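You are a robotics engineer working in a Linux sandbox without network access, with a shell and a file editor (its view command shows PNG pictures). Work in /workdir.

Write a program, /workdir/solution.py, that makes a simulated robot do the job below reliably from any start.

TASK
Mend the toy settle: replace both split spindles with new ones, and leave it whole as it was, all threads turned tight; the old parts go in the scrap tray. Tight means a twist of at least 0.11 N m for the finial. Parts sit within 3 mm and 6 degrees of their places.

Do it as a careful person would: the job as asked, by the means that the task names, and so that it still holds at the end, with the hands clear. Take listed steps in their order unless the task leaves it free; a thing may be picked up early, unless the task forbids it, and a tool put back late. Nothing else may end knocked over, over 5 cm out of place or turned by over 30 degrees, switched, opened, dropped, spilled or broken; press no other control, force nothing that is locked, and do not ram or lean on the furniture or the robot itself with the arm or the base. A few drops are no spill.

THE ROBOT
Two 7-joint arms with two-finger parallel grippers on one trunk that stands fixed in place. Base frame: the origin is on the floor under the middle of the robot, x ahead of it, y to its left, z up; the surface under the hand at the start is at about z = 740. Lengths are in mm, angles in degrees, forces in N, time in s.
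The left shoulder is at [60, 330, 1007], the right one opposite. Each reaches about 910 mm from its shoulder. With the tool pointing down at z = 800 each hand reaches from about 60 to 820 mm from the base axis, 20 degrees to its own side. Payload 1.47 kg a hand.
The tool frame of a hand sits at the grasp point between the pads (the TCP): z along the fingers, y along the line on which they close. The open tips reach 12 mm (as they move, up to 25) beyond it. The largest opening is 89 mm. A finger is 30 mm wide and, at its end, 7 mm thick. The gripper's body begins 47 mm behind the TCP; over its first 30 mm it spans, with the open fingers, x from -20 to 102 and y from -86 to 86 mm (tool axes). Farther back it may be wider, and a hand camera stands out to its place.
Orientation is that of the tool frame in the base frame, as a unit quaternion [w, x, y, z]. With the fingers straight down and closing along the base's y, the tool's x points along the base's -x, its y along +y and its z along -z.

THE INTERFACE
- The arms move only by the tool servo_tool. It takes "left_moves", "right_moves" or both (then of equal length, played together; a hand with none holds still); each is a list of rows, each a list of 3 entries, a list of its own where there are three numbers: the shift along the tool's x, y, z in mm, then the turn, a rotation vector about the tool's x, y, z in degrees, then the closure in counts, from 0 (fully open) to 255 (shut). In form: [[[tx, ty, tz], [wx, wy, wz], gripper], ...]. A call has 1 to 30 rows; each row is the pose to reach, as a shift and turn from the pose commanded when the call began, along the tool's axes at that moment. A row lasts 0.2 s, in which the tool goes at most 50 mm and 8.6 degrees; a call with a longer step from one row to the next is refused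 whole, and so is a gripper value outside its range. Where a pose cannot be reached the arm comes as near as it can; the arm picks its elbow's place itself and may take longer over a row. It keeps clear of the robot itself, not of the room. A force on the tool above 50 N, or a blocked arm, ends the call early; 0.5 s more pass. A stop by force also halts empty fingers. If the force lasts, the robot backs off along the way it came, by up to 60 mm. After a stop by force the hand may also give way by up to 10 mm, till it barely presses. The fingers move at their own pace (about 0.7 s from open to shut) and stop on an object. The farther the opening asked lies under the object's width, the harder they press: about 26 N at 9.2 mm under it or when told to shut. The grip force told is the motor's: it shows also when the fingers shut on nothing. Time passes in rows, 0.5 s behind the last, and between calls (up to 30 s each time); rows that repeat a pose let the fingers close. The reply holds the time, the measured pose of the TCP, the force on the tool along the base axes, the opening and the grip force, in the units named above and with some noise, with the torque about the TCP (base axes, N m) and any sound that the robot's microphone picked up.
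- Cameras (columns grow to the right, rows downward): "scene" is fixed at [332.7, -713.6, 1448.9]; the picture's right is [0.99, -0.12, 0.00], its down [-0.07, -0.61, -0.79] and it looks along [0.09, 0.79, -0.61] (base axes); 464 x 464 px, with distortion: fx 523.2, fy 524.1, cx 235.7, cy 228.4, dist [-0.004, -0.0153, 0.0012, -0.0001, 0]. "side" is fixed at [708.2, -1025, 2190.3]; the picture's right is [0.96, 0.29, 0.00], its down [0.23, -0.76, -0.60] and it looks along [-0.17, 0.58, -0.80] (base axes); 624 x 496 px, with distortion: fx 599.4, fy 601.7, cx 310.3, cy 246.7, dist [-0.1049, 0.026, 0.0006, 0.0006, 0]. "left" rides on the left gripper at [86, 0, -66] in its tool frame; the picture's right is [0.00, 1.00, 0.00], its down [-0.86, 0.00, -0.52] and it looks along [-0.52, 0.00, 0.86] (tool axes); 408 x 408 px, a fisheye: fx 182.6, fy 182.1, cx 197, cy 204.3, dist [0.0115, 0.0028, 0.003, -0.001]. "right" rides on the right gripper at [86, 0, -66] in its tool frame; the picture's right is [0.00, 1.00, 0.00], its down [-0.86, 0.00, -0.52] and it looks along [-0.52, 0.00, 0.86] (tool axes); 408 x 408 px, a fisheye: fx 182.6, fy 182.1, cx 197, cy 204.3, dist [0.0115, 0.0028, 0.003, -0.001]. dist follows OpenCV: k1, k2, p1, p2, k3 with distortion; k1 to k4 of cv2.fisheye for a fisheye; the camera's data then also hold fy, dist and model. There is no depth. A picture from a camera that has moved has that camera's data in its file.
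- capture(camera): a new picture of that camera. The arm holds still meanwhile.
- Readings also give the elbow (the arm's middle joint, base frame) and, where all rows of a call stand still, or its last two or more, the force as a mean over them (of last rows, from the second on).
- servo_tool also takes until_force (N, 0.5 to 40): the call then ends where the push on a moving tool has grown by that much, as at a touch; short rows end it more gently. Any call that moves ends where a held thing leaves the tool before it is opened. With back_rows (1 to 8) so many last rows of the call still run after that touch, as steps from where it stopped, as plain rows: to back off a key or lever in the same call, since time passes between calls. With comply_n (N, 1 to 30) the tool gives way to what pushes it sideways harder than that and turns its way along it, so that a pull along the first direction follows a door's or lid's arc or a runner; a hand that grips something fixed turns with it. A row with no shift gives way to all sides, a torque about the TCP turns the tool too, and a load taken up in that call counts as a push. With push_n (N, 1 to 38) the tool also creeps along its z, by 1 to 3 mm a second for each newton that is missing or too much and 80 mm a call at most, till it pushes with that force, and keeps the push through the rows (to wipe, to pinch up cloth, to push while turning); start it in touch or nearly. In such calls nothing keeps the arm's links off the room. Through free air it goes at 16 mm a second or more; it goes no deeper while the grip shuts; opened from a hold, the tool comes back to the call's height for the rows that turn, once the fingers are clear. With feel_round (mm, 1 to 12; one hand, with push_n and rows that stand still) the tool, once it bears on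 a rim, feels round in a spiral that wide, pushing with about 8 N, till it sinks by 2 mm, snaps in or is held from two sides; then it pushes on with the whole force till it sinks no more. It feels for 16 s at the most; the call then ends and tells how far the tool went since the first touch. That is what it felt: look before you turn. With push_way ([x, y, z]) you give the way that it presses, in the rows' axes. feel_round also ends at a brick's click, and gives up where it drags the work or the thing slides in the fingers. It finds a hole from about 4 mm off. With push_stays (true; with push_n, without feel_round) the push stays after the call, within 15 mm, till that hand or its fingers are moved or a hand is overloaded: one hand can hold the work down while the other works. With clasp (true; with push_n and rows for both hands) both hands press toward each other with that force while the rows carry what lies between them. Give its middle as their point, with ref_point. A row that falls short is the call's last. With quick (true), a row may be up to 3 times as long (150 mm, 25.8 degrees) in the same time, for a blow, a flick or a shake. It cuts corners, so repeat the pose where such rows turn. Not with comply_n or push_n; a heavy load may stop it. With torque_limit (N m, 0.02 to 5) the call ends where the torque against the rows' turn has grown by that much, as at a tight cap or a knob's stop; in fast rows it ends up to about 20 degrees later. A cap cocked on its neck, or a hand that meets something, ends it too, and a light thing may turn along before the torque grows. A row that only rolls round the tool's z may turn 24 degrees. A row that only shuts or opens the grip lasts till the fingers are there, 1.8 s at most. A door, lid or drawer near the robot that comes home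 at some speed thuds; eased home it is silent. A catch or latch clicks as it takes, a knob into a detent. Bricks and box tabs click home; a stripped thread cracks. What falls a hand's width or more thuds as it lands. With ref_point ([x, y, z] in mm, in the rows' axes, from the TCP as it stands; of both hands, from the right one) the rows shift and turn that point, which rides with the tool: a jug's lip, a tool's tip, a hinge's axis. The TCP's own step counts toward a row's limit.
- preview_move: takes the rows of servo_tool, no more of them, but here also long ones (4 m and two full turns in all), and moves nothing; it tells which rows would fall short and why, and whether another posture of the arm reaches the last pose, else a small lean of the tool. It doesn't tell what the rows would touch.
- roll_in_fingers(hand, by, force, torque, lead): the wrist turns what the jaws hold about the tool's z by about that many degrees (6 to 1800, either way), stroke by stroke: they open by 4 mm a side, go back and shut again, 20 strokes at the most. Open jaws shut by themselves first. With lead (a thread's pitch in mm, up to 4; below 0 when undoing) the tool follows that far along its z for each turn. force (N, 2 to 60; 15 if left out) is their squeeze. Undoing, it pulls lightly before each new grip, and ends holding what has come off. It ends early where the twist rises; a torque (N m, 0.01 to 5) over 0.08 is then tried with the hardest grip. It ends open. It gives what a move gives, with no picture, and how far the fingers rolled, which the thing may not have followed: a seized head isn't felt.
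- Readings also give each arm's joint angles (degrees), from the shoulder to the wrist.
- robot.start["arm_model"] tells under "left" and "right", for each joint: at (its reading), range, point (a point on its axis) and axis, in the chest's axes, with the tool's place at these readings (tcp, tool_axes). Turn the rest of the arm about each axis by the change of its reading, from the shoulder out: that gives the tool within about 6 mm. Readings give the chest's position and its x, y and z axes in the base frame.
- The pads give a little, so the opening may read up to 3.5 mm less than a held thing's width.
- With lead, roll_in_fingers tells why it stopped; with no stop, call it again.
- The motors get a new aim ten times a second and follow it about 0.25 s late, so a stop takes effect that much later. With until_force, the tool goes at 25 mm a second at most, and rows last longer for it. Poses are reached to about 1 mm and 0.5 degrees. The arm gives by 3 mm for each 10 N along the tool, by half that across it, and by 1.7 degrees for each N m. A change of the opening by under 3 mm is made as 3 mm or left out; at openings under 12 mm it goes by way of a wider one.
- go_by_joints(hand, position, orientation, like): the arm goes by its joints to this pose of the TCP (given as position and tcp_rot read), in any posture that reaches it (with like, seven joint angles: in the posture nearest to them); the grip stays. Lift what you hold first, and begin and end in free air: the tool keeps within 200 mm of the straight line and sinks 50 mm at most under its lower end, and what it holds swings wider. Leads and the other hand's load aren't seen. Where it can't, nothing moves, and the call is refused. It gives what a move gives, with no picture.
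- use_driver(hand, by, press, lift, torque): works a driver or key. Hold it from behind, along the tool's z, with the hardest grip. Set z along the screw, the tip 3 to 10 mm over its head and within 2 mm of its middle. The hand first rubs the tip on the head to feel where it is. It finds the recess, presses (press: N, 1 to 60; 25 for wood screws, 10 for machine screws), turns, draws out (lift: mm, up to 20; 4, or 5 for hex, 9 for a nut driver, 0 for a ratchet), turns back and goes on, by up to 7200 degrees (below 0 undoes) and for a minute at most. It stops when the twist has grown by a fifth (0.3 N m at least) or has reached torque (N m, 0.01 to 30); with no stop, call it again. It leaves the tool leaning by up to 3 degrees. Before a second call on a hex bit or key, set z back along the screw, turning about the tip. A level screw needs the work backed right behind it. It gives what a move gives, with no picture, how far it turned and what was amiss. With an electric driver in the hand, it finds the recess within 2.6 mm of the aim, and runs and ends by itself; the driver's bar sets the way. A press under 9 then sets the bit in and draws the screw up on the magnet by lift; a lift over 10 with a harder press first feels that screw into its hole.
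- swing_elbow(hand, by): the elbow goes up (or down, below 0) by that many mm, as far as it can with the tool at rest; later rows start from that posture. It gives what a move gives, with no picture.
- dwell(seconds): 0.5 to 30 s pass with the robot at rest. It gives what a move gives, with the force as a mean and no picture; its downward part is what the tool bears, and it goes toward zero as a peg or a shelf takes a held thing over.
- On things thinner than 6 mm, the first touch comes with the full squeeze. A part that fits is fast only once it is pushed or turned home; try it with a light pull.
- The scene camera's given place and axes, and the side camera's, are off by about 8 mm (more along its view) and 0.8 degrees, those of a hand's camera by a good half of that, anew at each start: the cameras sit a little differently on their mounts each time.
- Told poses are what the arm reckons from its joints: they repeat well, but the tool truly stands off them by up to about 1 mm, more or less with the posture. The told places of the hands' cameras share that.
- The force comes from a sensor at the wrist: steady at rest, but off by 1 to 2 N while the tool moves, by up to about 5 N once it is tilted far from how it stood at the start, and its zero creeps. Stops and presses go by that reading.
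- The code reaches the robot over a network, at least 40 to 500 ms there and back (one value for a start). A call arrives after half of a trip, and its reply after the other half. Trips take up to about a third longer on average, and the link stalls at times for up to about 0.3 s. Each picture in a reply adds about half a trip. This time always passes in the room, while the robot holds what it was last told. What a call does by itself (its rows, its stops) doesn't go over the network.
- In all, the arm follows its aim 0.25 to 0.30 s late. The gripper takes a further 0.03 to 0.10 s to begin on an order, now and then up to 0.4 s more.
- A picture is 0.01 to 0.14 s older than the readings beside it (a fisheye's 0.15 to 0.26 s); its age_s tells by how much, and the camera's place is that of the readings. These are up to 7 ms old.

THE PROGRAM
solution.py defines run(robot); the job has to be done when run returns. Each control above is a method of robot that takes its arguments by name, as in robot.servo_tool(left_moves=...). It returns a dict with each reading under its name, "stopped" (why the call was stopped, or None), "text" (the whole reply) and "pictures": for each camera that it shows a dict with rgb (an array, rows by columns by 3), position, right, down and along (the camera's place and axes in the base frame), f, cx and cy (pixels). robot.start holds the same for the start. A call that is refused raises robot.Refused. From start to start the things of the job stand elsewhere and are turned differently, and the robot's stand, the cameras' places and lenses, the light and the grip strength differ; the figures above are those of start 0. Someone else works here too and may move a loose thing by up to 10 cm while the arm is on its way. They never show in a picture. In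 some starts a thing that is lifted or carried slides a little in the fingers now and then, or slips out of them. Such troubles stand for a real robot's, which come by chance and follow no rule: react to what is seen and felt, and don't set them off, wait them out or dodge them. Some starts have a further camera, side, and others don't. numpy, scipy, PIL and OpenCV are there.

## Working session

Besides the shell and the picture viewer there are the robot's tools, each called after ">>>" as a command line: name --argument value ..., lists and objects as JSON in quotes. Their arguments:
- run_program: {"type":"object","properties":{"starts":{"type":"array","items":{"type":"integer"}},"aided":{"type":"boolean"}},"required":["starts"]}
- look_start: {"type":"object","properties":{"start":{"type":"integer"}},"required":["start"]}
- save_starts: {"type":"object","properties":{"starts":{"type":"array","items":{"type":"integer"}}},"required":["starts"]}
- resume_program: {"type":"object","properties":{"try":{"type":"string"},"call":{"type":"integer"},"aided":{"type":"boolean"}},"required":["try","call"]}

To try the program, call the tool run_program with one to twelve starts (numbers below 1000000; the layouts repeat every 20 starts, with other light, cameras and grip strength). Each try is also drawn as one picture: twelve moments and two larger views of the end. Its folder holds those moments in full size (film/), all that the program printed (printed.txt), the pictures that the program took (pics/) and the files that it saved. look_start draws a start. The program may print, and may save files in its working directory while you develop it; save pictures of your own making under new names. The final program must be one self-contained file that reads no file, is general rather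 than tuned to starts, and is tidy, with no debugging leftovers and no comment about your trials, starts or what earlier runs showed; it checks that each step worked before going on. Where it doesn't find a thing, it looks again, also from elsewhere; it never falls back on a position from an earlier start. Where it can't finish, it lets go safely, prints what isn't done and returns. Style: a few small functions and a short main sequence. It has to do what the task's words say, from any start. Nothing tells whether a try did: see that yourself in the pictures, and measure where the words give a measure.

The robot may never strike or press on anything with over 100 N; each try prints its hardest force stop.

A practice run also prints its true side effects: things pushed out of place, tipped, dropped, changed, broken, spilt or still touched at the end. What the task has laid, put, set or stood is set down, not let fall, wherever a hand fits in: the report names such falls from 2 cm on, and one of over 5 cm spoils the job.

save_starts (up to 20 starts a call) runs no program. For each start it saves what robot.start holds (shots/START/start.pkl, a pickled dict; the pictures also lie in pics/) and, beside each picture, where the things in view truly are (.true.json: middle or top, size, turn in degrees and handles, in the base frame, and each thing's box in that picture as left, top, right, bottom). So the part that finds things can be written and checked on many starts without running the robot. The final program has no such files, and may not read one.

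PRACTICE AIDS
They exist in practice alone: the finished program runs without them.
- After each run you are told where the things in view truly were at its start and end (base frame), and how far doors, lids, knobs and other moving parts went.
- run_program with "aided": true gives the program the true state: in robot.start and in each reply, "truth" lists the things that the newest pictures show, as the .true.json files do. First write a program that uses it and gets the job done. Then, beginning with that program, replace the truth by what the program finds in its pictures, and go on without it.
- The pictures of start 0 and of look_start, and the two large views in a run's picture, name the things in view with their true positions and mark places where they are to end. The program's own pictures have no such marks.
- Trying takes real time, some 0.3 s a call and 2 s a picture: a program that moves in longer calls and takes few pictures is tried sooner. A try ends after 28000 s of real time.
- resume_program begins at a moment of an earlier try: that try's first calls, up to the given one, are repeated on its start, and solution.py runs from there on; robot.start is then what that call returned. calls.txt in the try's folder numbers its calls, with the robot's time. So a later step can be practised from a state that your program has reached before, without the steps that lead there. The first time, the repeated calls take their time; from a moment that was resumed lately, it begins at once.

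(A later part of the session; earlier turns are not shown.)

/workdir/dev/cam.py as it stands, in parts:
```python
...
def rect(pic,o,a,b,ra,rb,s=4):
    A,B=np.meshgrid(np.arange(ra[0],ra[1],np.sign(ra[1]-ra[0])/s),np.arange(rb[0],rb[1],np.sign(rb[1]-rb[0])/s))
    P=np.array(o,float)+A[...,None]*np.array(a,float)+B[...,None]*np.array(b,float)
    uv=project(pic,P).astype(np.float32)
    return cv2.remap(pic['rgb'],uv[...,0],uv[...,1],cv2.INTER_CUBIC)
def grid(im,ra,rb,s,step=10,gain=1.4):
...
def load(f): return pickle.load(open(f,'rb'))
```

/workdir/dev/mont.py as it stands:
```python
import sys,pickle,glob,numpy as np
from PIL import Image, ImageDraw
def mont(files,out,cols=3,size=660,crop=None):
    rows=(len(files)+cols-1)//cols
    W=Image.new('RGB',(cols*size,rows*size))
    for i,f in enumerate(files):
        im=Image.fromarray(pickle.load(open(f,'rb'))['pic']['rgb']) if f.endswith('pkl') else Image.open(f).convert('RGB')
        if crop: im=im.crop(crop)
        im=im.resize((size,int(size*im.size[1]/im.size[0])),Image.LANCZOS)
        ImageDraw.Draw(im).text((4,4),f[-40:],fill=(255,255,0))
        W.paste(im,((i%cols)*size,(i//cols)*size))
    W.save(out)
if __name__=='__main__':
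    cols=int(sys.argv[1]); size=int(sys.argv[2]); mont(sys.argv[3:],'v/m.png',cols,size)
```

```bash
cd /workdir; cut -c1-260 runs/004_start0/printed.txt | head -34;  python3 dev/mont.py 3 640 $(ls runs/004_start0/snap*.pkl | tail -6)
```

```text
 t 215.3 right [443.9, -68.6, 972.8] [0.001, 0.004, 1.0, 0.001] F [-0.3, 0.3, -0.1] T [-0.05, -0.06, -0.01] w 37.1 0.0 stop None pics []
   >> fingers rolled: -360.0 | strokes: 3
    toy settle seat [410.0, 40.0, 841.0] -91.0 0 {}
    crest rail [446.0, 39.0, 928.0] -91.0 0 {}
    finial [447.0, 147.0, 950.0] -91.0 0 {}
    finial [445.0, -69.0, 955.0] -91.0 0 {}
 t 248.9 right [444.3, -69.5, 974.0] [0.0, 0.005, 1.0, 0.002] F [-0.1, 0.1, -0.3] T [-0.02, -0.02, -0.01] w 37.1 0.0 stop None pics []
   >> fingers rolled: -360.0 | strokes: 3
    toy settle seat [410.0, 39.0, 841.0] -91.0 0 {}
    crest rail [446.0, 39.0, 928.0] -91.0 0 {}
    finial [447.0, 146.0, 950.0] -91.0 0 {}
    finial [445.0, -69.0, 956.0] -92.0 0 {}
 t 266.6 right [444.4, -69.6, 978.6] [0.0, -0.083, 0.997, 0.003] F [-0.3, 0.0, -0.1] T [-0.01, -0.06, -0.01] w 24.8 26.1 stop it has come off its thread and is still held pics []
   >> fingers rolled: -190.0 | strokes: 2 | stopped: it has come off its thread and is still held
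    toy settle seat [410.0, 39.0, 841.0] -91.0 0 {}
    crest rail [446.0, 39.0, 928.0] -91.0 0 {}
    finial [447.0, 147.0, 950.0] -91.0 0 {}
    finial [444.0, -70.0, 960.0] 98.0 1 {}
 t 268.4 right [444.4, -69.7, 994.4] [0.0, -0.083, 0.997, 0.003] F [0.0, 0.4, -0.5] T [-0.07, -0.02, -0.01] w 24.8 25.7 stop None pics []
    toy settle seat [410.0, 39.0, 841.0] -91.0 0 {}
    crest rail [446.0, 39.0, 928.0] -91.0 0 {}
    finial [447.0, 147.0, 950.0] -91.0 0 {}
    finial [444.0, -70.0, 976.0] 98.0 1 {}
 t 269.9 right [444.4, -69.5, 1023.6] [0.0, -0.082, 0.997, 0.003] F [-0.5, 0.4, -0.4] T [-0.06, -0.09, -0.01] w 24.8 25.3 stop None pics []
    toy settle seat [410.0, 39.0, 841.0] -91.0 0 {}
    crest rail [446.0, 39.0, 928.0] -91.0 0 {}
    finial [447.0, 147.0, 950.0] -91.0 0 {}
    finial [444.0, -69.0, 1006.0] 98.0 1 {}
 t 271.5 left [335.0, 272.8, 1128.4] [0.049, 0.04, 0.998, -0.018] F [0.0, 0.5, -0.6] T [-0.07, 0.0, 0.0] w 88.9 0.1 stop stopped in row 3 (left hand): the arm was blocked (forearm on something outside); the commanded pose is now the measured one pics []
 t 273.5 left [350.7, 149.2, 1100.3] [0.001, -0.001, 1.0, 0.0] F [0.3, -0.1, -0.5] T [0.01, 0.02, 0.01] w 88.9 0.2 stop None pics []
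zero t 274.4 left [350.3, 150.2, 1100.2] [0.003, -0.003, 1.0, -0.001] F [-0.2, 0.4, -0.4] T [-0.06, -0.03, 0.01] w 88.9 0.0 stop None pics []
zero t 275.3 left [350.3, 150.2, 1100.2] [0.003, -0.003, 1.0, -0.001] F [-0.2, 0.7, -0.3] T [-0.1, -0.04, 0.0] w 88.9 0.0 stop None pics []
zero t 276.1 left [350.3, 150.2, 1100.2] [0.003, -0.003, 1.0, -0.001] F [-0.1, 0.6, -0.4] T [-0.07, -0.02, 0.0] w 88.9 0.0 stop None pics []
zero t 277.0 left [350.3, 150.2, 1100.2] [0.003, -0.003, 1.0, -0.001] F [-0.2, 0.4, -0.5] T [-0.06, -0.04, 0.01] w 88.9 0.1 stop None pics []
```

View /workdir/v/m.png

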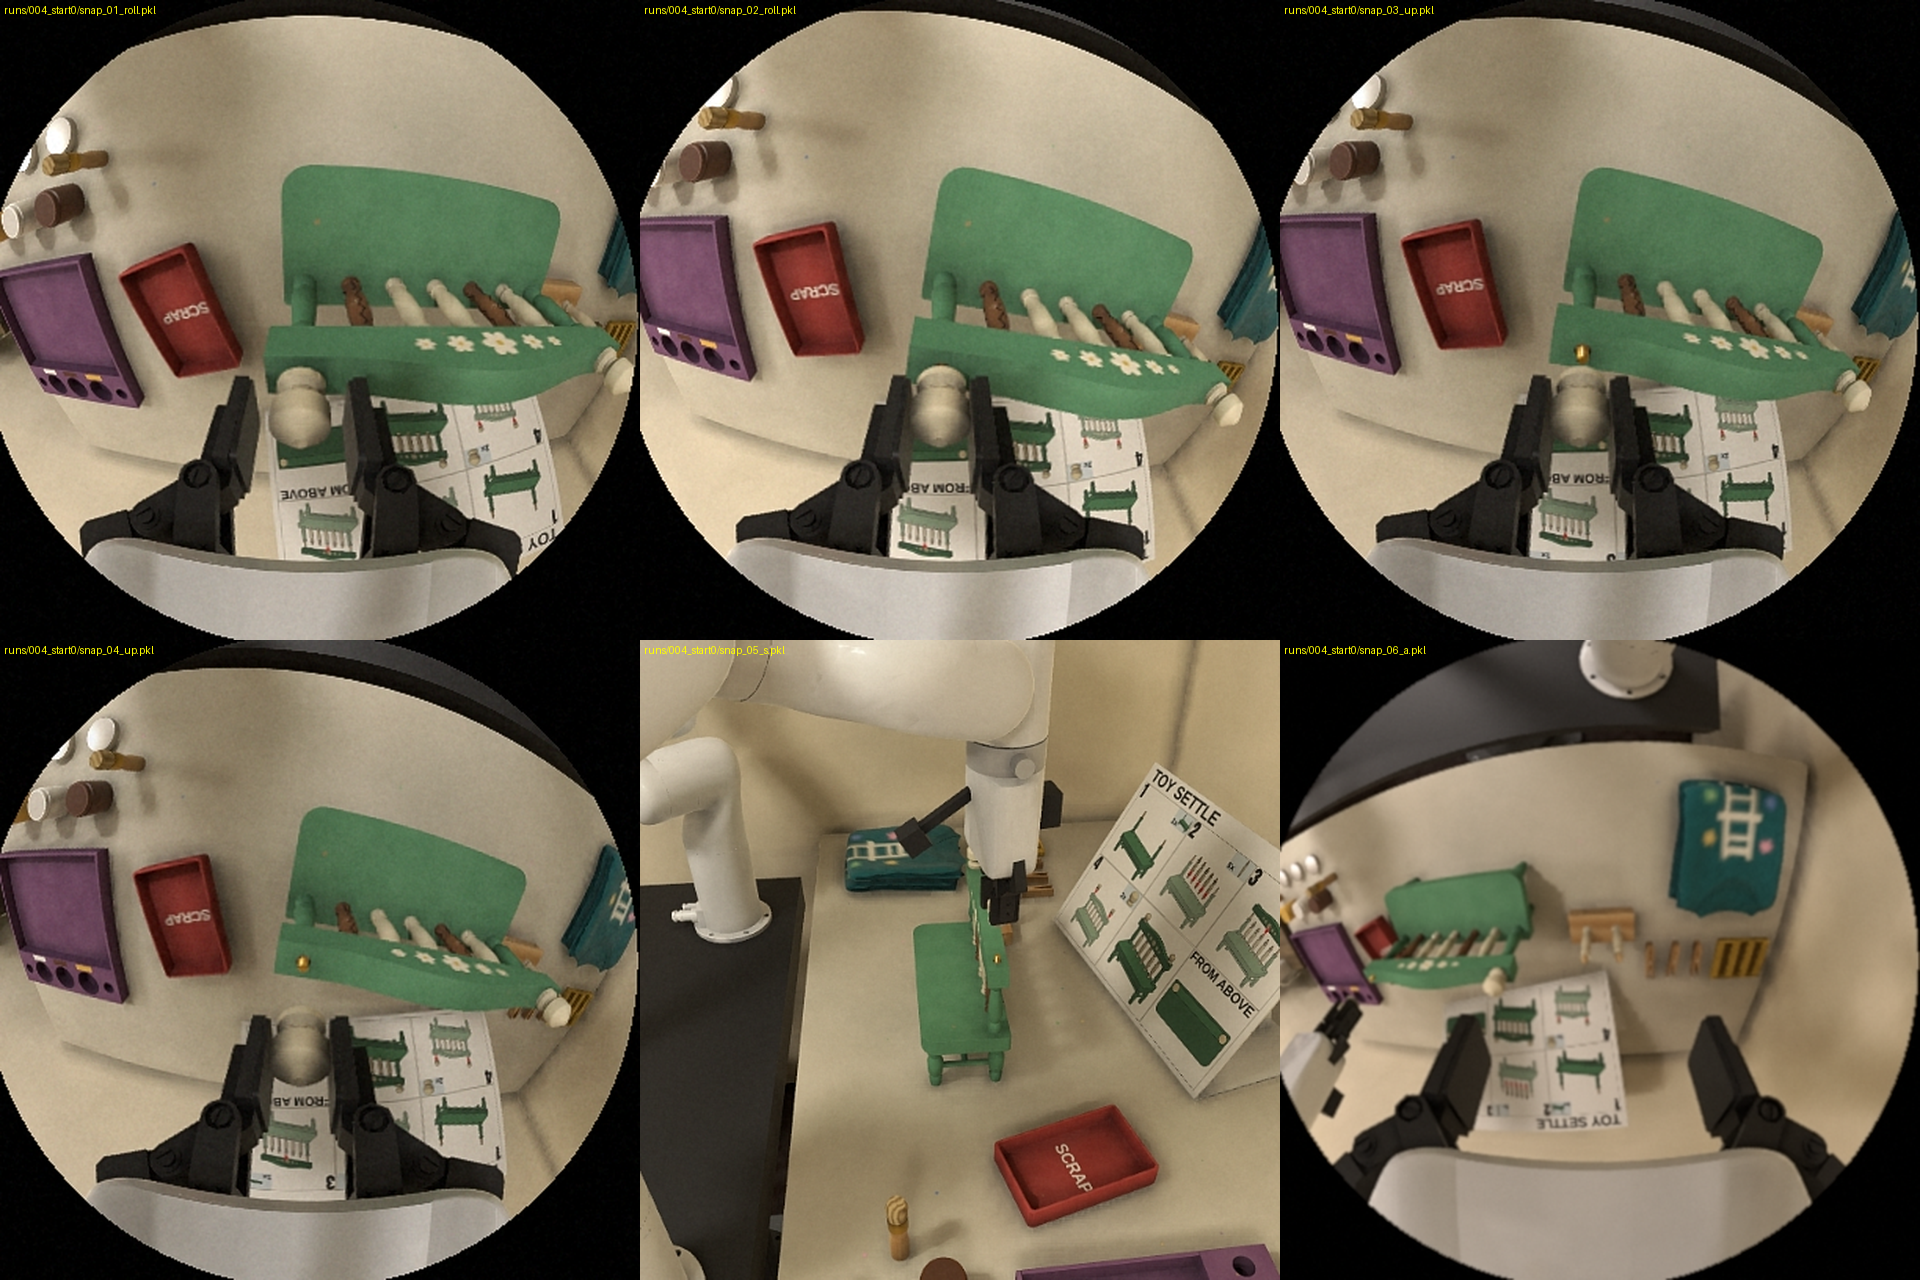

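```bash
cd /workdir/dev; python3 -c "
from cam import *
s=load('../shots/0/start.pkl')['pictures']
ra,rb=(800,-700),(1000,0)
a=grid(rect(s['left'],[0,0,740],[0,1,0],[1,0,0],ra,rb,1),ra,rb,1,50,1.2)
b=grid(rect(s['side'],[0,0,740],[0,1,0],[1,0,0],ra,rb,1),ra,rb,1,50,1)
W=Image.new('RGB',(1500,2000));W.paste(a,(0,0));W.paste(b,(0,1000));W.save('../v/a.png')
r=load('../runs/004_start0/snap_06_a.pkl')['read'];print(r['text'])
"; cat ../runs/004_start0/calls.txt | sed -n 36,50p
```

```text
t: 271.5
left_position: [335.0, 272.8, 1128.4]
left_tcp_rot: [0.049, 0.04, 0.998, -0.018]
left_ft_force: [0.0, 0.5, -0.6]
left_ft_torque: [-0.07, 0.0, 0.0]
left_gripper_width: 88.9
left_finger_force: 0.1
left_joint angles: [50.8, -47.1, -22.2, 126.1, -17.3, 92.6, -151.8]
left_elbow: [-38.9, 483.0, 1241.8]
right_position: [444.2, -69.4, 1023.5]
right_tcp_rot: [0.0, -0.083, 0.997, 0.003]
right_ft_force: [0.0, 0.2, 0.1]
right_ft_torque: [-0.03, -0.02, -0.01]
right_gripper_width: 24.8
right_finger_force: 25.9
right_joint angles: [19.3, -2.9, 14.4, 110.8, 1.1, 71.8, -156.2]
right_elbow: [89.1, -306.0, 1302.0]
left joints allow a turn about the tool's z of: [90.0, -360.0]
the left forearm leant on something, up to 22 N
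chest position: [-0.2, -0.1, 1007.0]
chest axes: [[1.0, 0.0, 0.0001], [0.0, 1.0, 0.0001], [-0.0001, -0.0001, 1.0]]
stops so far: 1
stopped in row 3 (left hand): the arm was blocked (forearm on something outside); the commanded pose is now the measured one
36 181.3 s dwell
37 215.3 s roll_in_fingers
38 215.4 s capture
39 248.9 s roll_in_fingers
40 249.1 s capture
41 266.6 s roll_in_fingers
42 266.7 s capture
43 268.4 s servo_tool
44 268.6 s capture
45 269.9 s servo_tool
46 270.0 s capture
47 270.2 s capture
48 271.5 s servo_tool
49 271.8 s capture
50 273.5 s servo_tool
```

View /workdir/v/a.png

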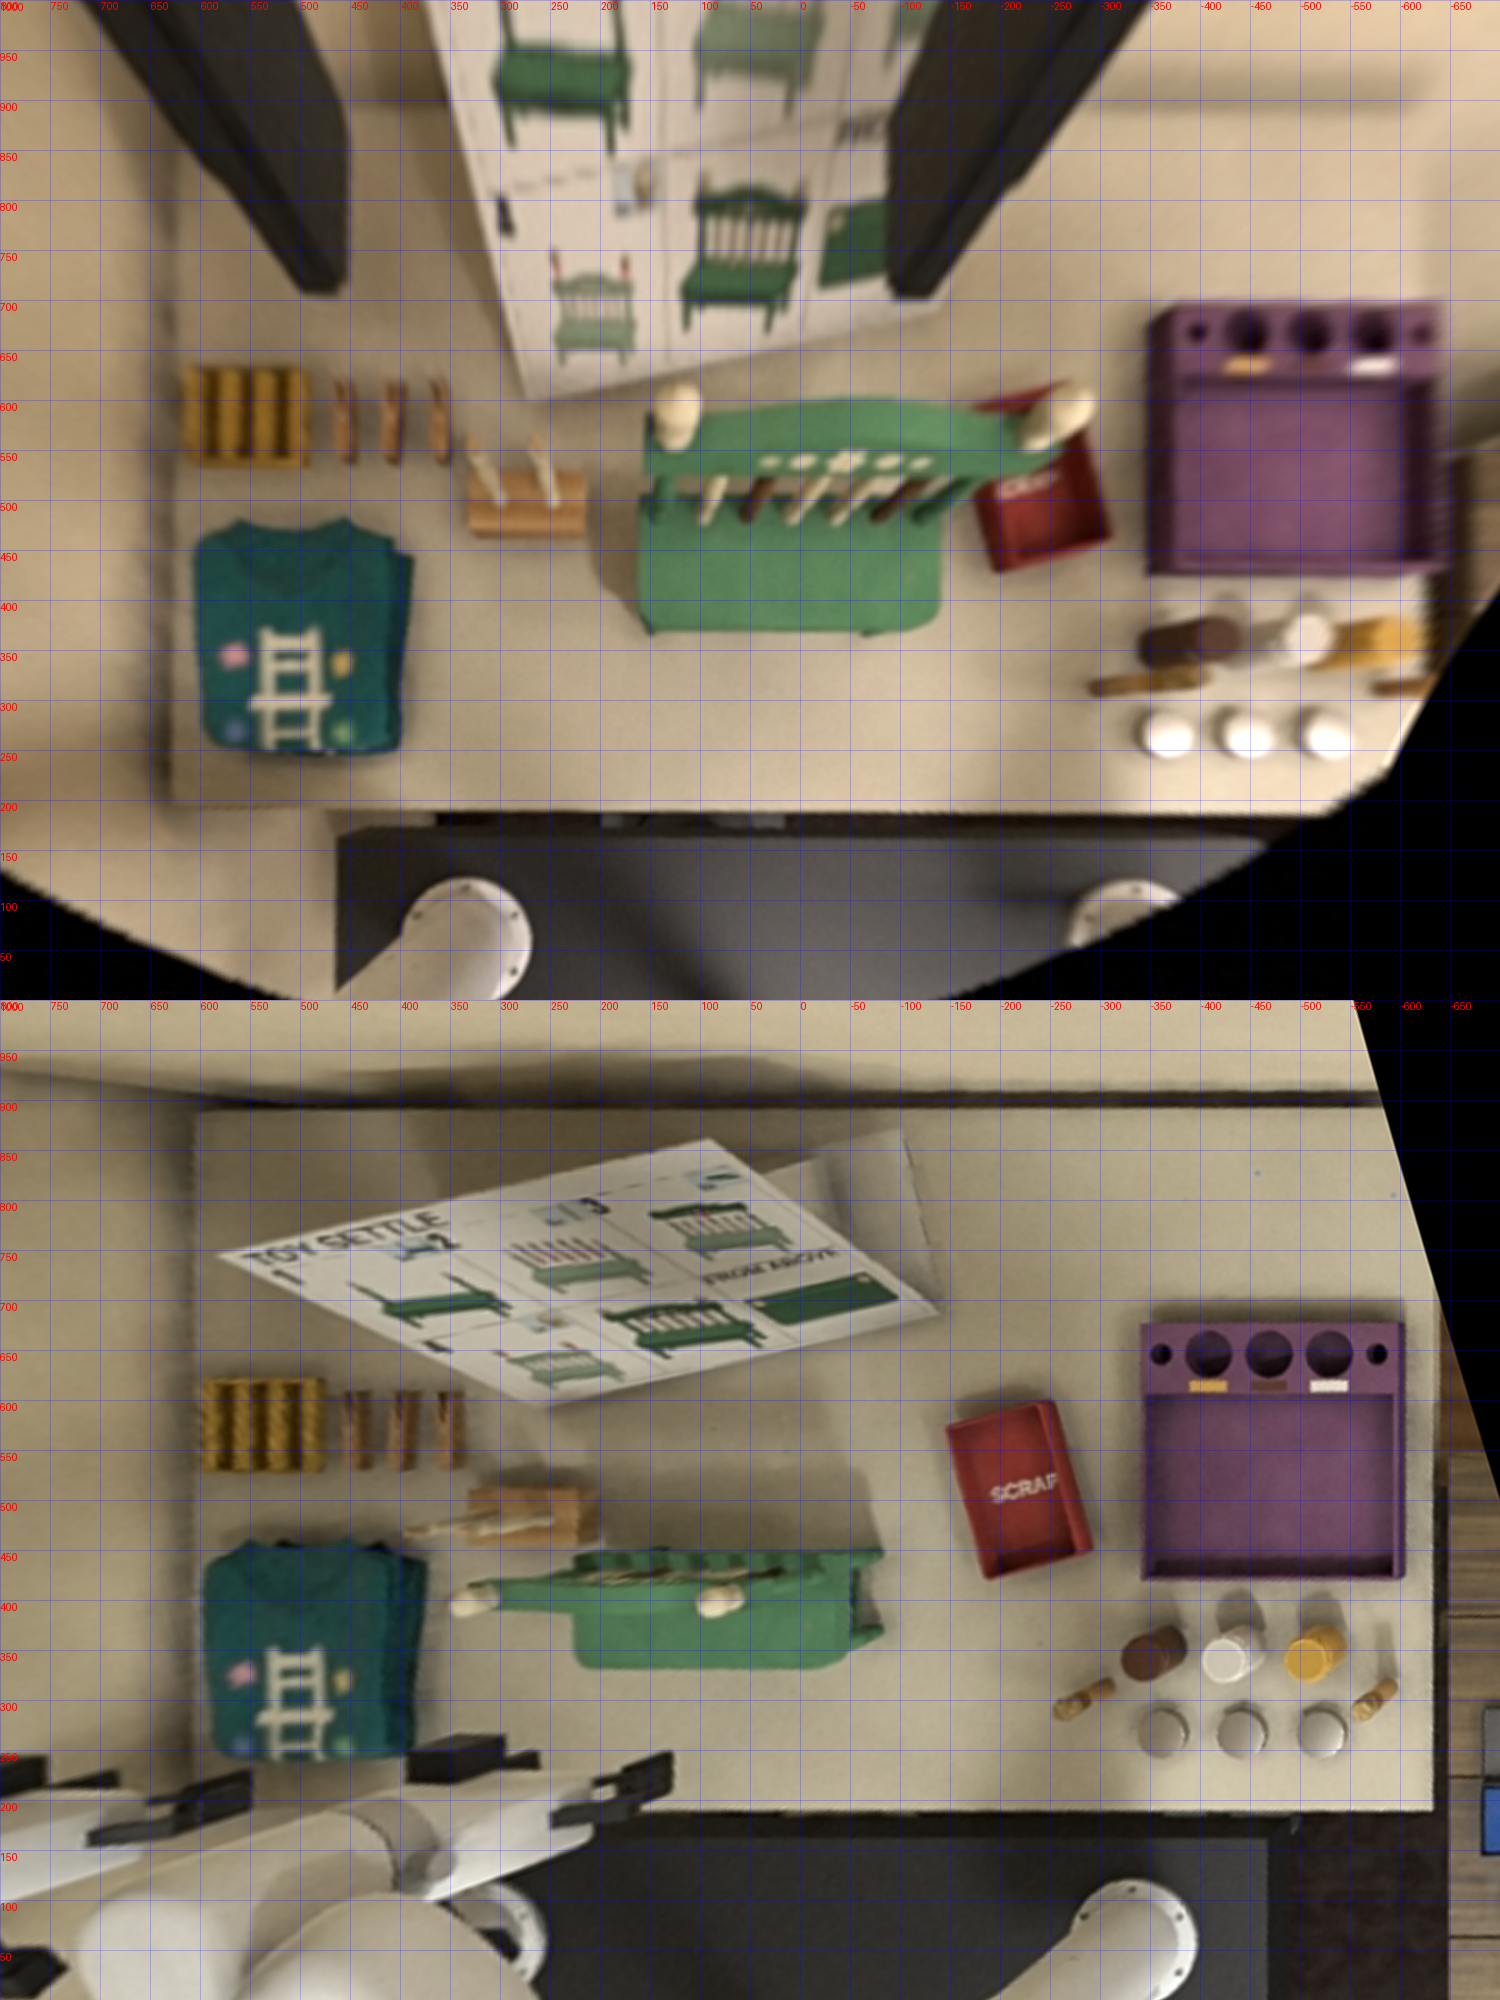

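```bash
cd /workdir; cat > dev/lib1.py <<'EOF'
import numpy as np, cv2, pickle, time
from scipy.spatial.transform import Rotation as Rot

DOWN = np.array([[-1.,0,0],[0,1,0],[0,0,-1]])
def rot(axis, deg):
    a=np.array(axis,float); return Rot.from_rotvec(a/np.linalg.norm(a)*np.radians(deg)).as_matrix()
def ori(yaw=0,pitch=0):
    return rot([0,0,1],yaw)@rot([0,1,0],-pitch)@DOWN
T0=time.time()
class Rig:
    def __init__(s,robot):
        s.r=robot; s.last=robot.start; s.n=0
        if 'left_position' not in s.last: s.last=robot.dwell(seconds=0.5)
        s.grip={h:(255 if s.last[h+'_finger_force']>5 else cnt(s.last[h+'_gripper_width'])) for h in('left','right')}
        s.aim={h:s.pose(h) for h in s.grip}
    def pose(s,h):
        q=s.last[h+'_tcp_rot']
        return np.array(s.last[h+'_position'],float),Rot.from_quat([q[1],q[2],q[3],q[0]]).as_matrix()
    def call(s,name,**k):
        rep=getattr(s.r,name)(**k)
        if 'left_position' in rep: s.last=rep
        if name!='servo_tool' and 'hand' in k: s.aim[k['hand']]=s.pose(k['hand'])
        if 'leant' in rep['text'] or 'blocked' in rep['text']: brief(rep)
        return rep
    def show(s,h,tag=''):
        l=s.last
        print(tag,'t',l['t'],'rt %.0f'%(time.time()-T0),h,l[h+'_position'],l[h+'_tcp_rot'],'F',l[h+'_ft_force'],'T',l[h+'_ft_torque'],'w',l[h+'_gripper_width'],l[h+'_finger_force'],'el',l[h+'_elbow'],'stop',(l['stopped'] or '')[:70])
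    def rows(s,h,p,R,step=30,turn=7,hold=0):
        p0,R0=s.aim[h]
        d=R0.T@(np.array(p,float)-p0); w=np.degrees(Rot.from_matrix(R0.T@R).as_rotvec())
        n=max(1,int(np.ceil(max(np.linalg.norm(d)/step,np.linalg.norm(w)/turn))))
        return [[list(map(float,d*min(i,n)/n)),list(map(float,w*min(i,n)/n)),s.grip[h]] for i in range(1,n+1+hold)]
    def move(s,h,p,R=None,step=30,turn=7,hold=0,**k):
        if R is None: R=s.aim[h][1]
        p=np.array(p,float)
        while True:
            rows=s.rows(h,p,R,step,turn,hold)
            rep=s.call('servo_tool',**{h+'_moves':rows[:30]},**k)
            p0,R0=s.aim[h]; r=rows[:30][-1]
            a=(p0+R0@np.array(r[0]),R0@Rot.from_rotvec(np.radians(r[1])).as_matrix())
            m=s.pose(h)
            if rep['stopped'] or 'push_n' in k or 'comply_n' in k or np.linalg.norm(m[0]-a[0])>3: s.aim[h]=m
            else: s.aim[h]=(a[0]+0.5*(m[0]-a[0]),a[1]@Rot.from_rotvec(0.5*Rot.from_matrix(a[1].T@m[1]).as_rotvec()).as_matrix())
            if len(rows)<=30 or rep['stopped']: return rep
    def fine(s,h,p,R=None,**k):
        if R is None: R=s.aim[h][1]
        s.move(h,p,R,**k)
        for i in range(3):
            m=s.pose(h)
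            if np.linalg.norm(m[0]-p)<0.5 and Rot.from_matrix(m[1].T@R).magnitude()<np.radians(0.4): break
            s.move(h,p,R)
    def jaw(s,h,c,n=4):
        s.grip[h]=int(c)
        return s.call('servo_tool',**{h+'_moves':[[[0,0,0],[0,0,0],s.grip[h]]]*n})
    def snap(s,cam,tag):
        rep=s.r.capture(camera=cam)
        pic=rep['pictures'][cam]
        pickle.dump({'pic':pic,'cam':cam,'truth':rep.get('truth'),'read':{k:v for k,v in s.last.items() if k!='pictures'}},open(f'snap_{s.n:02d}_{tag}.pkl','wb'))
        s.n+=1
        return pic,rep
def cnt(w): return int(np.clip(round((88.9-w)/0.3486),0,255))
def tr(rep,name):
    return [t for t in rep['truth'] if t['name']==name]
def ptruth(rep,*names):
    print('   ','; '.join('%s %s %s %s'%(t['name'],t['centre'],t['yaw'],t['tilt']) for t in rep['truth'] if t['name'] in names))
def brief(rep):
    print('   >>',' | '.join(l for l in rep['text'].split('\n') if not any(l.startswith(k) for k in('left_','right_','chest','t:'))))
ALL=('finial','toy settle seat','crest rail','split spindle','cream spindle')
EOF
cat > dev/e4.py <<'EOF'
def run(robot):
    g=Rig(robot)
    h='right'
    g.move(h,[375,-55,1023],ori()); g.move(h,[375,-55,872],ori())
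    g.move(h,[375,-55,850],step=2,until_force=3); g.show(h,'set finial')
    g.jaw(h,cnt(45)); g.move(h,[375,-55,1000]); ptruth(g.snap(h,'parked')[1],'finial','toy settle seat')
    g.move(h,[400,-250,1050],ori())
    h='left'
    g.show(h); rep=g.call('swing_elbow',hand=h,by=30); g.show(h,'swing'); brief(rep)
    g.move(h,[447,147,1030],ori()); g.show(h); g.jaw(h,cnt(45))
    g.fine(h,[447,147,966],ori(),step=15)
    for i in range(3):
        rep=g.call('roll_in_fingers',hand=h,by=-1800,force=30,lead=-1); g.show(h); brief(rep)
        if rep[h+'_finger_force']>5: break
    g.grip[h]=255
    p,R=g.pose(h)
    g.move(h,p+[0,0,30],step=8); g.show(h); ptruth(g.snap(h,'up')[1],'finial','toy settle seat')
    g.move(h,[375,135,1000],ori()); g.move(h,[375,135,872],ori())
    g.move(h,[375,135,850],step=2,until_force=3); g.show(h,'set finial')
    g.jaw(h,cnt(45)); g.move(h,[400,135,1020]); rep=g.snap(h,'parked')[1]; ptruth(rep,*ALL)
    g.move(h,[450,250,1050],ori()); g.show(h)
    h='right'
    t=tr(rep,'crest rail')[0]; c=np.array(t['centre']); yaw=t['yaw']+90
    g.move(h,[c[0],c[1],1030],ori(yaw+90)); g.show(h); brief(g.last); g.snap(h,'rail0')
    g.fine(h,[c[0],c[1],940],ori(yaw+90),step=15); g.snap(h,'rail1')
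    g.jaw(h,255); g.show(h,'grip rail');  g.snap(h,'rail2')
    for dz in (3,8,16,25,40,60):
        g.move(h,[c[0],c[1],940+dz],step=3,hold=2); g.show(h,'lift')
    ptruth(g.snap(h,'rail3')[1],*ALL)
    g.snap('left','rail4'); g.snap('scene','rail5')
EOF
cat dev/lib1.py dev/e4.py > solution.py
```

```text
(no output)
```

>>> resume_program --try "004_start0" --call 45 --aided true

```text
start 0: the program ran to its end; ended at 502 s after 44 calls; force stops 2, the hardest at 58 N; side effects: none; picture: runs/005_start0/film.png
truly, at the start (base frame, mm): toy settle seat middle [410.0, 40.0, 841.0], turned -90.0 degrees; cream spindle middle [446.0, 112.0, 867.0], turned -90.0 degrees; cream spindle middle [490.0, 295.0, 805.0], turned -90.0 degrees; cream spindle middle [446.0, 40.0, 867.0], turned -90.0 degrees; cream spindle middle [446.0, 4.0, 867.0], turned -90.0 degrees; cream spindle middle [490.0, 245.0, 805.0], turned -90.0 degrees; crest rail middle [446.0, 40.0, 928.0], turned -90.0 degrees; finial middle [446.0, 148.0, 950.0], turned -90.0 degrees; finial middle [446.0, -68.0, 950.0], turned -90.0 degrees; split spindle middle [446.0, 76.0, 867.0], turned -90.0 degrees; split spindle middle [446.0, -32.0, 867.0], turned -90.0 degrees; scrap top [517.0, -221.0, 745.0], turned -75.0 degrees; stubby wax brush middle [315.0, -300.0, 783.0], turned -90.0 degrees; spindle block middle [490.0, 270.0, 753.0], turned -90.0 degrees; scrap tray middle [517.0, -221.0, 755.0], turned -75.0 degrees
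truly, at the end (base frame, mm): toy settle seat middle [409.0, 44.0, 841.0], turned -90.0 degrees; cream spindle middle [444.0, 116.0, 867.0], turned -90.0 degrees; cream spindle middle [490.0, 295.0, 805.0], turned -90.0 degrees; cream spindle middle [445.0, 44.0, 867.0], turned -90.0 degrees; cream spindle middle [445.0, 8.0, 867.0], turned -90.0 degrees; cream spindle middle [490.0, 245.0, 805.0], turned -90.0 degrees; crest rail middle [445.0, 45.0, 928.0], turned -90.0 degrees; finial middle [374.0, 137.0, 844.0], turned 83.0 degrees; finial middle [375.0, -50.0, 844.0], turned 89.0 degrees; split spindle middle [445.0, 80.0, 867.0], turned -89.0 degrees; split spindle middle [445.0, -28.0, 867.0], turned -90.0 degrees; scrap top [517.0, -221.0, 745.0], turned -75.0 degrees; spindle block middle [490.0, 270.0, 753.0], turned -90.0 degrees; leaflet middle [739.0, 90.0, 873.0], turned -77.0 degrees; wooden clothes peg middle [575.0, 358.0, 748.0], turned -88.0 degrees; wooden clothes peg middle [575.0, 405.0, 748.0], turned -93.0 degrees
crest rail [444.0, 42.0, 928.0] -90.0 0; finial [374.0, 134.0, 844.0] 83.0 0; finial [374.0, -52.0, 844.0] 89.0 0; split spindle [444.0, 77.0, 867.0] -90.0 0; split spindle [444.0, -30.0, 867.0] -90.0 0
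 t 477.7 rt 404 left [451.2, 250.4, 1049.8] [-0.002, 0.002, 1.0, -0.001] F [0.2, -0.2, -0.6] T [0.02, 0.04, 0.02] w 45.1 0.0 el [44.1, 143.1, 1238.2] stop 
 t 481.0 rt 406 right [439.9, 23.4, 1028.9] [-0.002, -0.666, 0.746, 0.002] F [0.1, 0.6, -0.2] T [-0.11, -0.01, 0.0] w 45.1 0.0 el [352.8, -312.9, 1056.1] stop 
   >> right hand out of reach, approached as far as the arm can: row 13 (row 13: joint 1, 7 at its end (1 is at the shoulder); short by 20.0 mm and 6.0 degrees) | right joints allow a turn about the tool's z of: [350.0, 0.0]
grip rail t 487.0 rt 413 right [436.1, 30.0, 992.3] [0.001, -0.676, 0.737, 0.001] F [-0.3, 0.5, 0.6] T [-0.09, -0.06, -0.01] w 0.0 21.1 el [357.1, -314.0, 1026.1] stop 
lift t 490.6 rt 418 right [438.6, 35.7, 972.4] [0.007, -0.673, 0.74, 0.002] F [-2.8, -7.7, 22.0] T [-0.13, 0.1, -0.01] w 0.0 20.1 el [357.0, -313.0, 1009.0] stop 
lift t 492.8 rt 423 right [444.4, 36.7, 972.3] [0.01, -0.67, 0.742, 0.003] F [0.1, 1.2, 1.6] T [-0.08, -0.08, -0.01] w 0.0 20.7 el [356.0, -332.0, 1035.0] stop stopped in row 8 (right hand): the force on the tool passed its limit 
lift t 494.7 rt 426 right [444.2, 37.8, 972.5] [0.016, -0.67, 0.742, 0.006] F [-0.7, 0.1, 2.0] T [-0.15, -0.05, 0.0] w 0.0 20.9 el [356.8, -333.1, 1030.8] stop stopped in row 7 (right hand): the force on the tool passed its limit 
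lift t 496.4 rt 429 right [444.9, 39.1, 972.4] [0.018, -0.67, 0.742, 0.006] F [-1.4, -7.4, 14.3] T [-0.21, 0.01, 0.03] w 0.0 21.2 el [357.2, -332.1, 1032.0] stop 
lift t 498.1 rt 432 right [443.4, 45.0, 972.5] [0.017, -0.67, 0.742, 0.006] F [-0.2, 0.1, 1.2] T [-0.06, -0.04, 0.0] w 0.0 21.8 el [357.1, -319.9, 1023.1] stop 
lift t 501.3 rt 434 right [443.3, 42.3, 999.6] [0.017, -0.67, 0.742, 0.006] F [-0.2, 0.0, 0.1] T [-0.02, -0.05, -0.01] w 0.0 21.5 el [356.1, -310.2, 1032.9] stop 
    toy settle seat [409.0, 44.0, 841.0] -90.0 0; cream spindle [444.0, 116.0, 867.0] -90.0 0; cream spindle [490.0, 295.0, 805.0] -90.0 0; cream spindle [445.0, 44.0, 867.0] -90.0 0; cream spindle [445.0, 8.0, 867.0] -90.0 0; cream spindle [490.0, 245.0, 805.0] -90.0 0; crest rail [445.0, 45.0, 928.0] -90.0 0; finial [374.0, 137.0, 844.0] 83.0 0; finial [375.0, -50.0, 844.0] 89.0 0; split spindle [445.0, 80.0, 867.0] -89.0 0; split spindle [445.0, -28.0, 867.0] -90.0 0
```

```bash
cd /workdir; R=$(ls -d runs/* | tail -1); cut -c1-420 $R/printed.txt;  python3 dev/mont.py 3 640 $(ls $R/snap*.pkl | tail -9)
```

```text
set finial t 275.1 rt 118 right [375.5, -54.4, 862.1] [0.001, 0.001, 1.0, 0.001] F [-0.3, 0.3, 0.7] T [-0.05, -0.07, -0.01] w 24.8 25.9 el [94.8, -297.0, 1301.0] stop stopped in row 7 (right hand): the force on the tool changed by as muc
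    toy settle seat [410.0, 39.0, 841.0] -91.0 0; finial [447.0, 147.0, 950.0] -91.0 0; finial [375.0, -55.0, 844.0] 89.0 0
 t 281.0 rt 123 left [329.9, 299.6, 1149.8] [0.0, 0.0, 1.0, 0.001] F [-0.1, 0.3, -0.3] T [-0.04, -0.02, 0.01] w 88.9 0.1 el [-30.1, 468.0, 1255.0] stop 
swing t 282.3 rt 124 left [329.8, 299.5, 1149.7] [0.0, 0.0, 1.0, 0.002] F [0.1, 0.1, -0.7] T [-0.01, 0.02, 0.01] w 88.9 0.1 el [-64.1, 390.1, 1270.8] stop 
   >> 
 t 284.6 rt 126 left [447.2, 146.2, 1030.7] [0.0, 0.0, 1.0, 0.001] F [-0.3, 0.1, 0.1] T [0.0, -0.03, -0.01] w 88.9 0.0 el [62.9, 331.0, 1305.1] stop 
 t 357.8 rt 248 left [446.8, 148.4, 969.7] [0.0, 0.422, 0.907, 0.001] F [-0.1, 0.0, -0.6] T [0.02, -0.02, 0.01] w 37.1 0.0 el [64.1, 312.0, 1304.0] stop 
   >> fingers rolled: -1030.0 | strokes: 6
 t 432.6 rt 347 left [446.4, 149.5, 972.6] [-0.003, 0.422, 0.907, -0.003] F [0.2, 0.3, -0.7] T [-0.05, 0.04, 0.01] w 37.1 0.0 el [63.1, 311.2, 1304.1] stop 
   >> fingers rolled: -900.0 | strokes: 6
 t 464.1 rt 388 left [445.7, 149.5, 978.7] [-0.002, 0.424, 0.906, -0.001] F [0.3, -0.1, -0.8] T [0.01, 0.06, 0.01] w 24.8 25.9 el [59.9, 311.0, 1303.9] stop it has come off its thread and is still held
   >> fingers rolled: -360.0 | strokes: 3 | stopped: it has come off its thread and is still held
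 t 465.6 rt 389 left [445.7, 150.0, 1008.6] [-0.001, 0.423, 0.906, -0.001] F [0.1, 0.2, -0.4] T [-0.03, 0.02, 0.01] w 24.5 26.3 el [54.8, 311.0, 1304.0] stop 
    toy settle seat [408.0, 42.0, 841.0] -90.0 0; finial [445.0, 149.0, 991.0] 33.0 1; finial [374.0, -52.0, 844.0] 89.0 0
set finial t 472.0 rt 398 left [374.4, 134.6, 861.3] [0.001, -0.001, 1.0, 0.001] F [0.1, -0.1, -0.6] T [0.03, 0.02, 0.02] w 24.5 25.8 el [-45.2, 104.9, 1172.0] stop stopped in row 8 (left hand): the force on the tool changed by as much
    toy settle seat [408.0, 42.0, 841.0] -90.0 0; cream spindle [444.0, 113.0, 867.0] -90.0 0; cream spindle [490.0, 295.0, 805.0] -90.0 0; cream spindle [444.0, 41.0, 867.0] -90.0 0; cream spindle [444.0, 5.0, 867.0] -90.0 0; cream spindle [490.0, 245.0, 805.0] -90.0 0; crest rail [444.0, 42.0, 928.0] -90.0 0; finial [374.0, 134.0, 844.0] 83.0 0; finial [374.0, -52.0, 844.0] 89.0 0; split spindle [444.0, 77.0, 867.0
 t 477.7 rt 404 left [451.2, 250.4, 1049.8] [-0.002, 0.002, 1.0, -0.001] F [0.2, -0.2, -0.6] T [0.02, 0.04, 0.02] w 45.1 0.0 el [44.1, 143.1, 1238.2] stop 
 t 481.0 rt 406 right [439.9, 23.4, 1028.9] [-0.002, -0.666, 0.746, 0.002] F [0.1, 0.6, -0.2] T [-0.11, -0.01, 0.0] w 45.1 0.0 el [352.8, -312.9, 1056.1] stop 
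   >> right hand out of reach, approached as far as the arm can: row 13 (row 13: joint 1, 7 at its end (1 is at the shoulder); short by 20.0 mm and 6.0 degrees) | right joints allow a turn about the tool's z of: [350.0, 0.0]
grip rail t 487.0 rt 413 right [436.1, 30.0, 992.3] [0.001, -0.676, 0.737, 0.001] F [-0.3, 0.5, 0.6] T [-0.09, -0.06, -0.01] w 0.0 21.1 el [357.1, -314.0, 1026.1] stop 
lift t 490.6 rt 418 right [438.6, 35.7, 972.4] [0.007, -0.673, 0.74, 0.002] F [-2.8, -7.7, 22.0] T [-0.13, 0.1, -0.01] w 0.0 20.1 el [357.0, -313.0, 1009.0] stop 
lift t 492.8 rt 423 right [444.4, 36.7, 972.3] [0.01, -0.67, 0.742, 0.003] F [0.1, 1.2, 1.6] T [-0.08, -0.08, -0.01] w 0.0 20.7 el [356.0, -332.0, 1035.0] stop stopped in row 8 (right hand): the force on the tool passed its limit 
lift t 494.7 rt 426 right [444.2, 37.8, 972.5] [0.016, -0.67, 0.742, 0.006] F [-0.7, 0.1, 2.0] T [-0.15, -0.05, 0.0] w 0.0 20.9 el [356.8, -333.1, 1030.8] stop stopped in row 7 (right hand): the force on the tool passed its limit 
lift t 496.4 rt 429 right [444.9, 39.1, 972.4] [0.018, -0.67, 0.742, 0.006] F [-1.4, -7.4, 14.3] T [-0.21, 0.01, 0.03] w 0.0 21.2 el [357.2, -332.1, 1032.0] stop 
lift t 498.1 rt 432 right [443.4, 45.0, 972.5] [0.017, -0.67, 0.742, 0.006] F [-0.2, 0.1, 1.2] T [-0.06, -0.04, 0.0] w 0.0 21.8 el [357.1, -319.9, 1023.1] stop 
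lift t 501.3 rt 434 right [443.3, 42.3, 999.6] [0.017, -0.67, 0.742, 0.006] F [-0.2, 0.0, 0.1] T [-0.02, -0.05, -0.01] w 0.0 21.5 el [356.1, -310.2, 1032.9] stop 
    toy settle seat [409.0, 44.0, 841.0] -90.0 0; cream spindle [444.0, 116.0, 867.0] -90.0 0; cream spindle [490.0, 295.0, 805.0] -90.0 0; cream spindle [445.0, 44.0, 867.0] -90.0 0; cream spindle [445.0, 8.0, 867.0] -90.0 0; cream spindle [490.0, 245.0, 805.0] -90.0 0; crest rail [445.0, 45.0, 928.0] -90.0 0; finial [374.0, 137.0, 844.0] 83.0 0; finial [375.0, -50.0, 844.0] 89.0 0; split spindle [445.0, 80.0, 867.0
```

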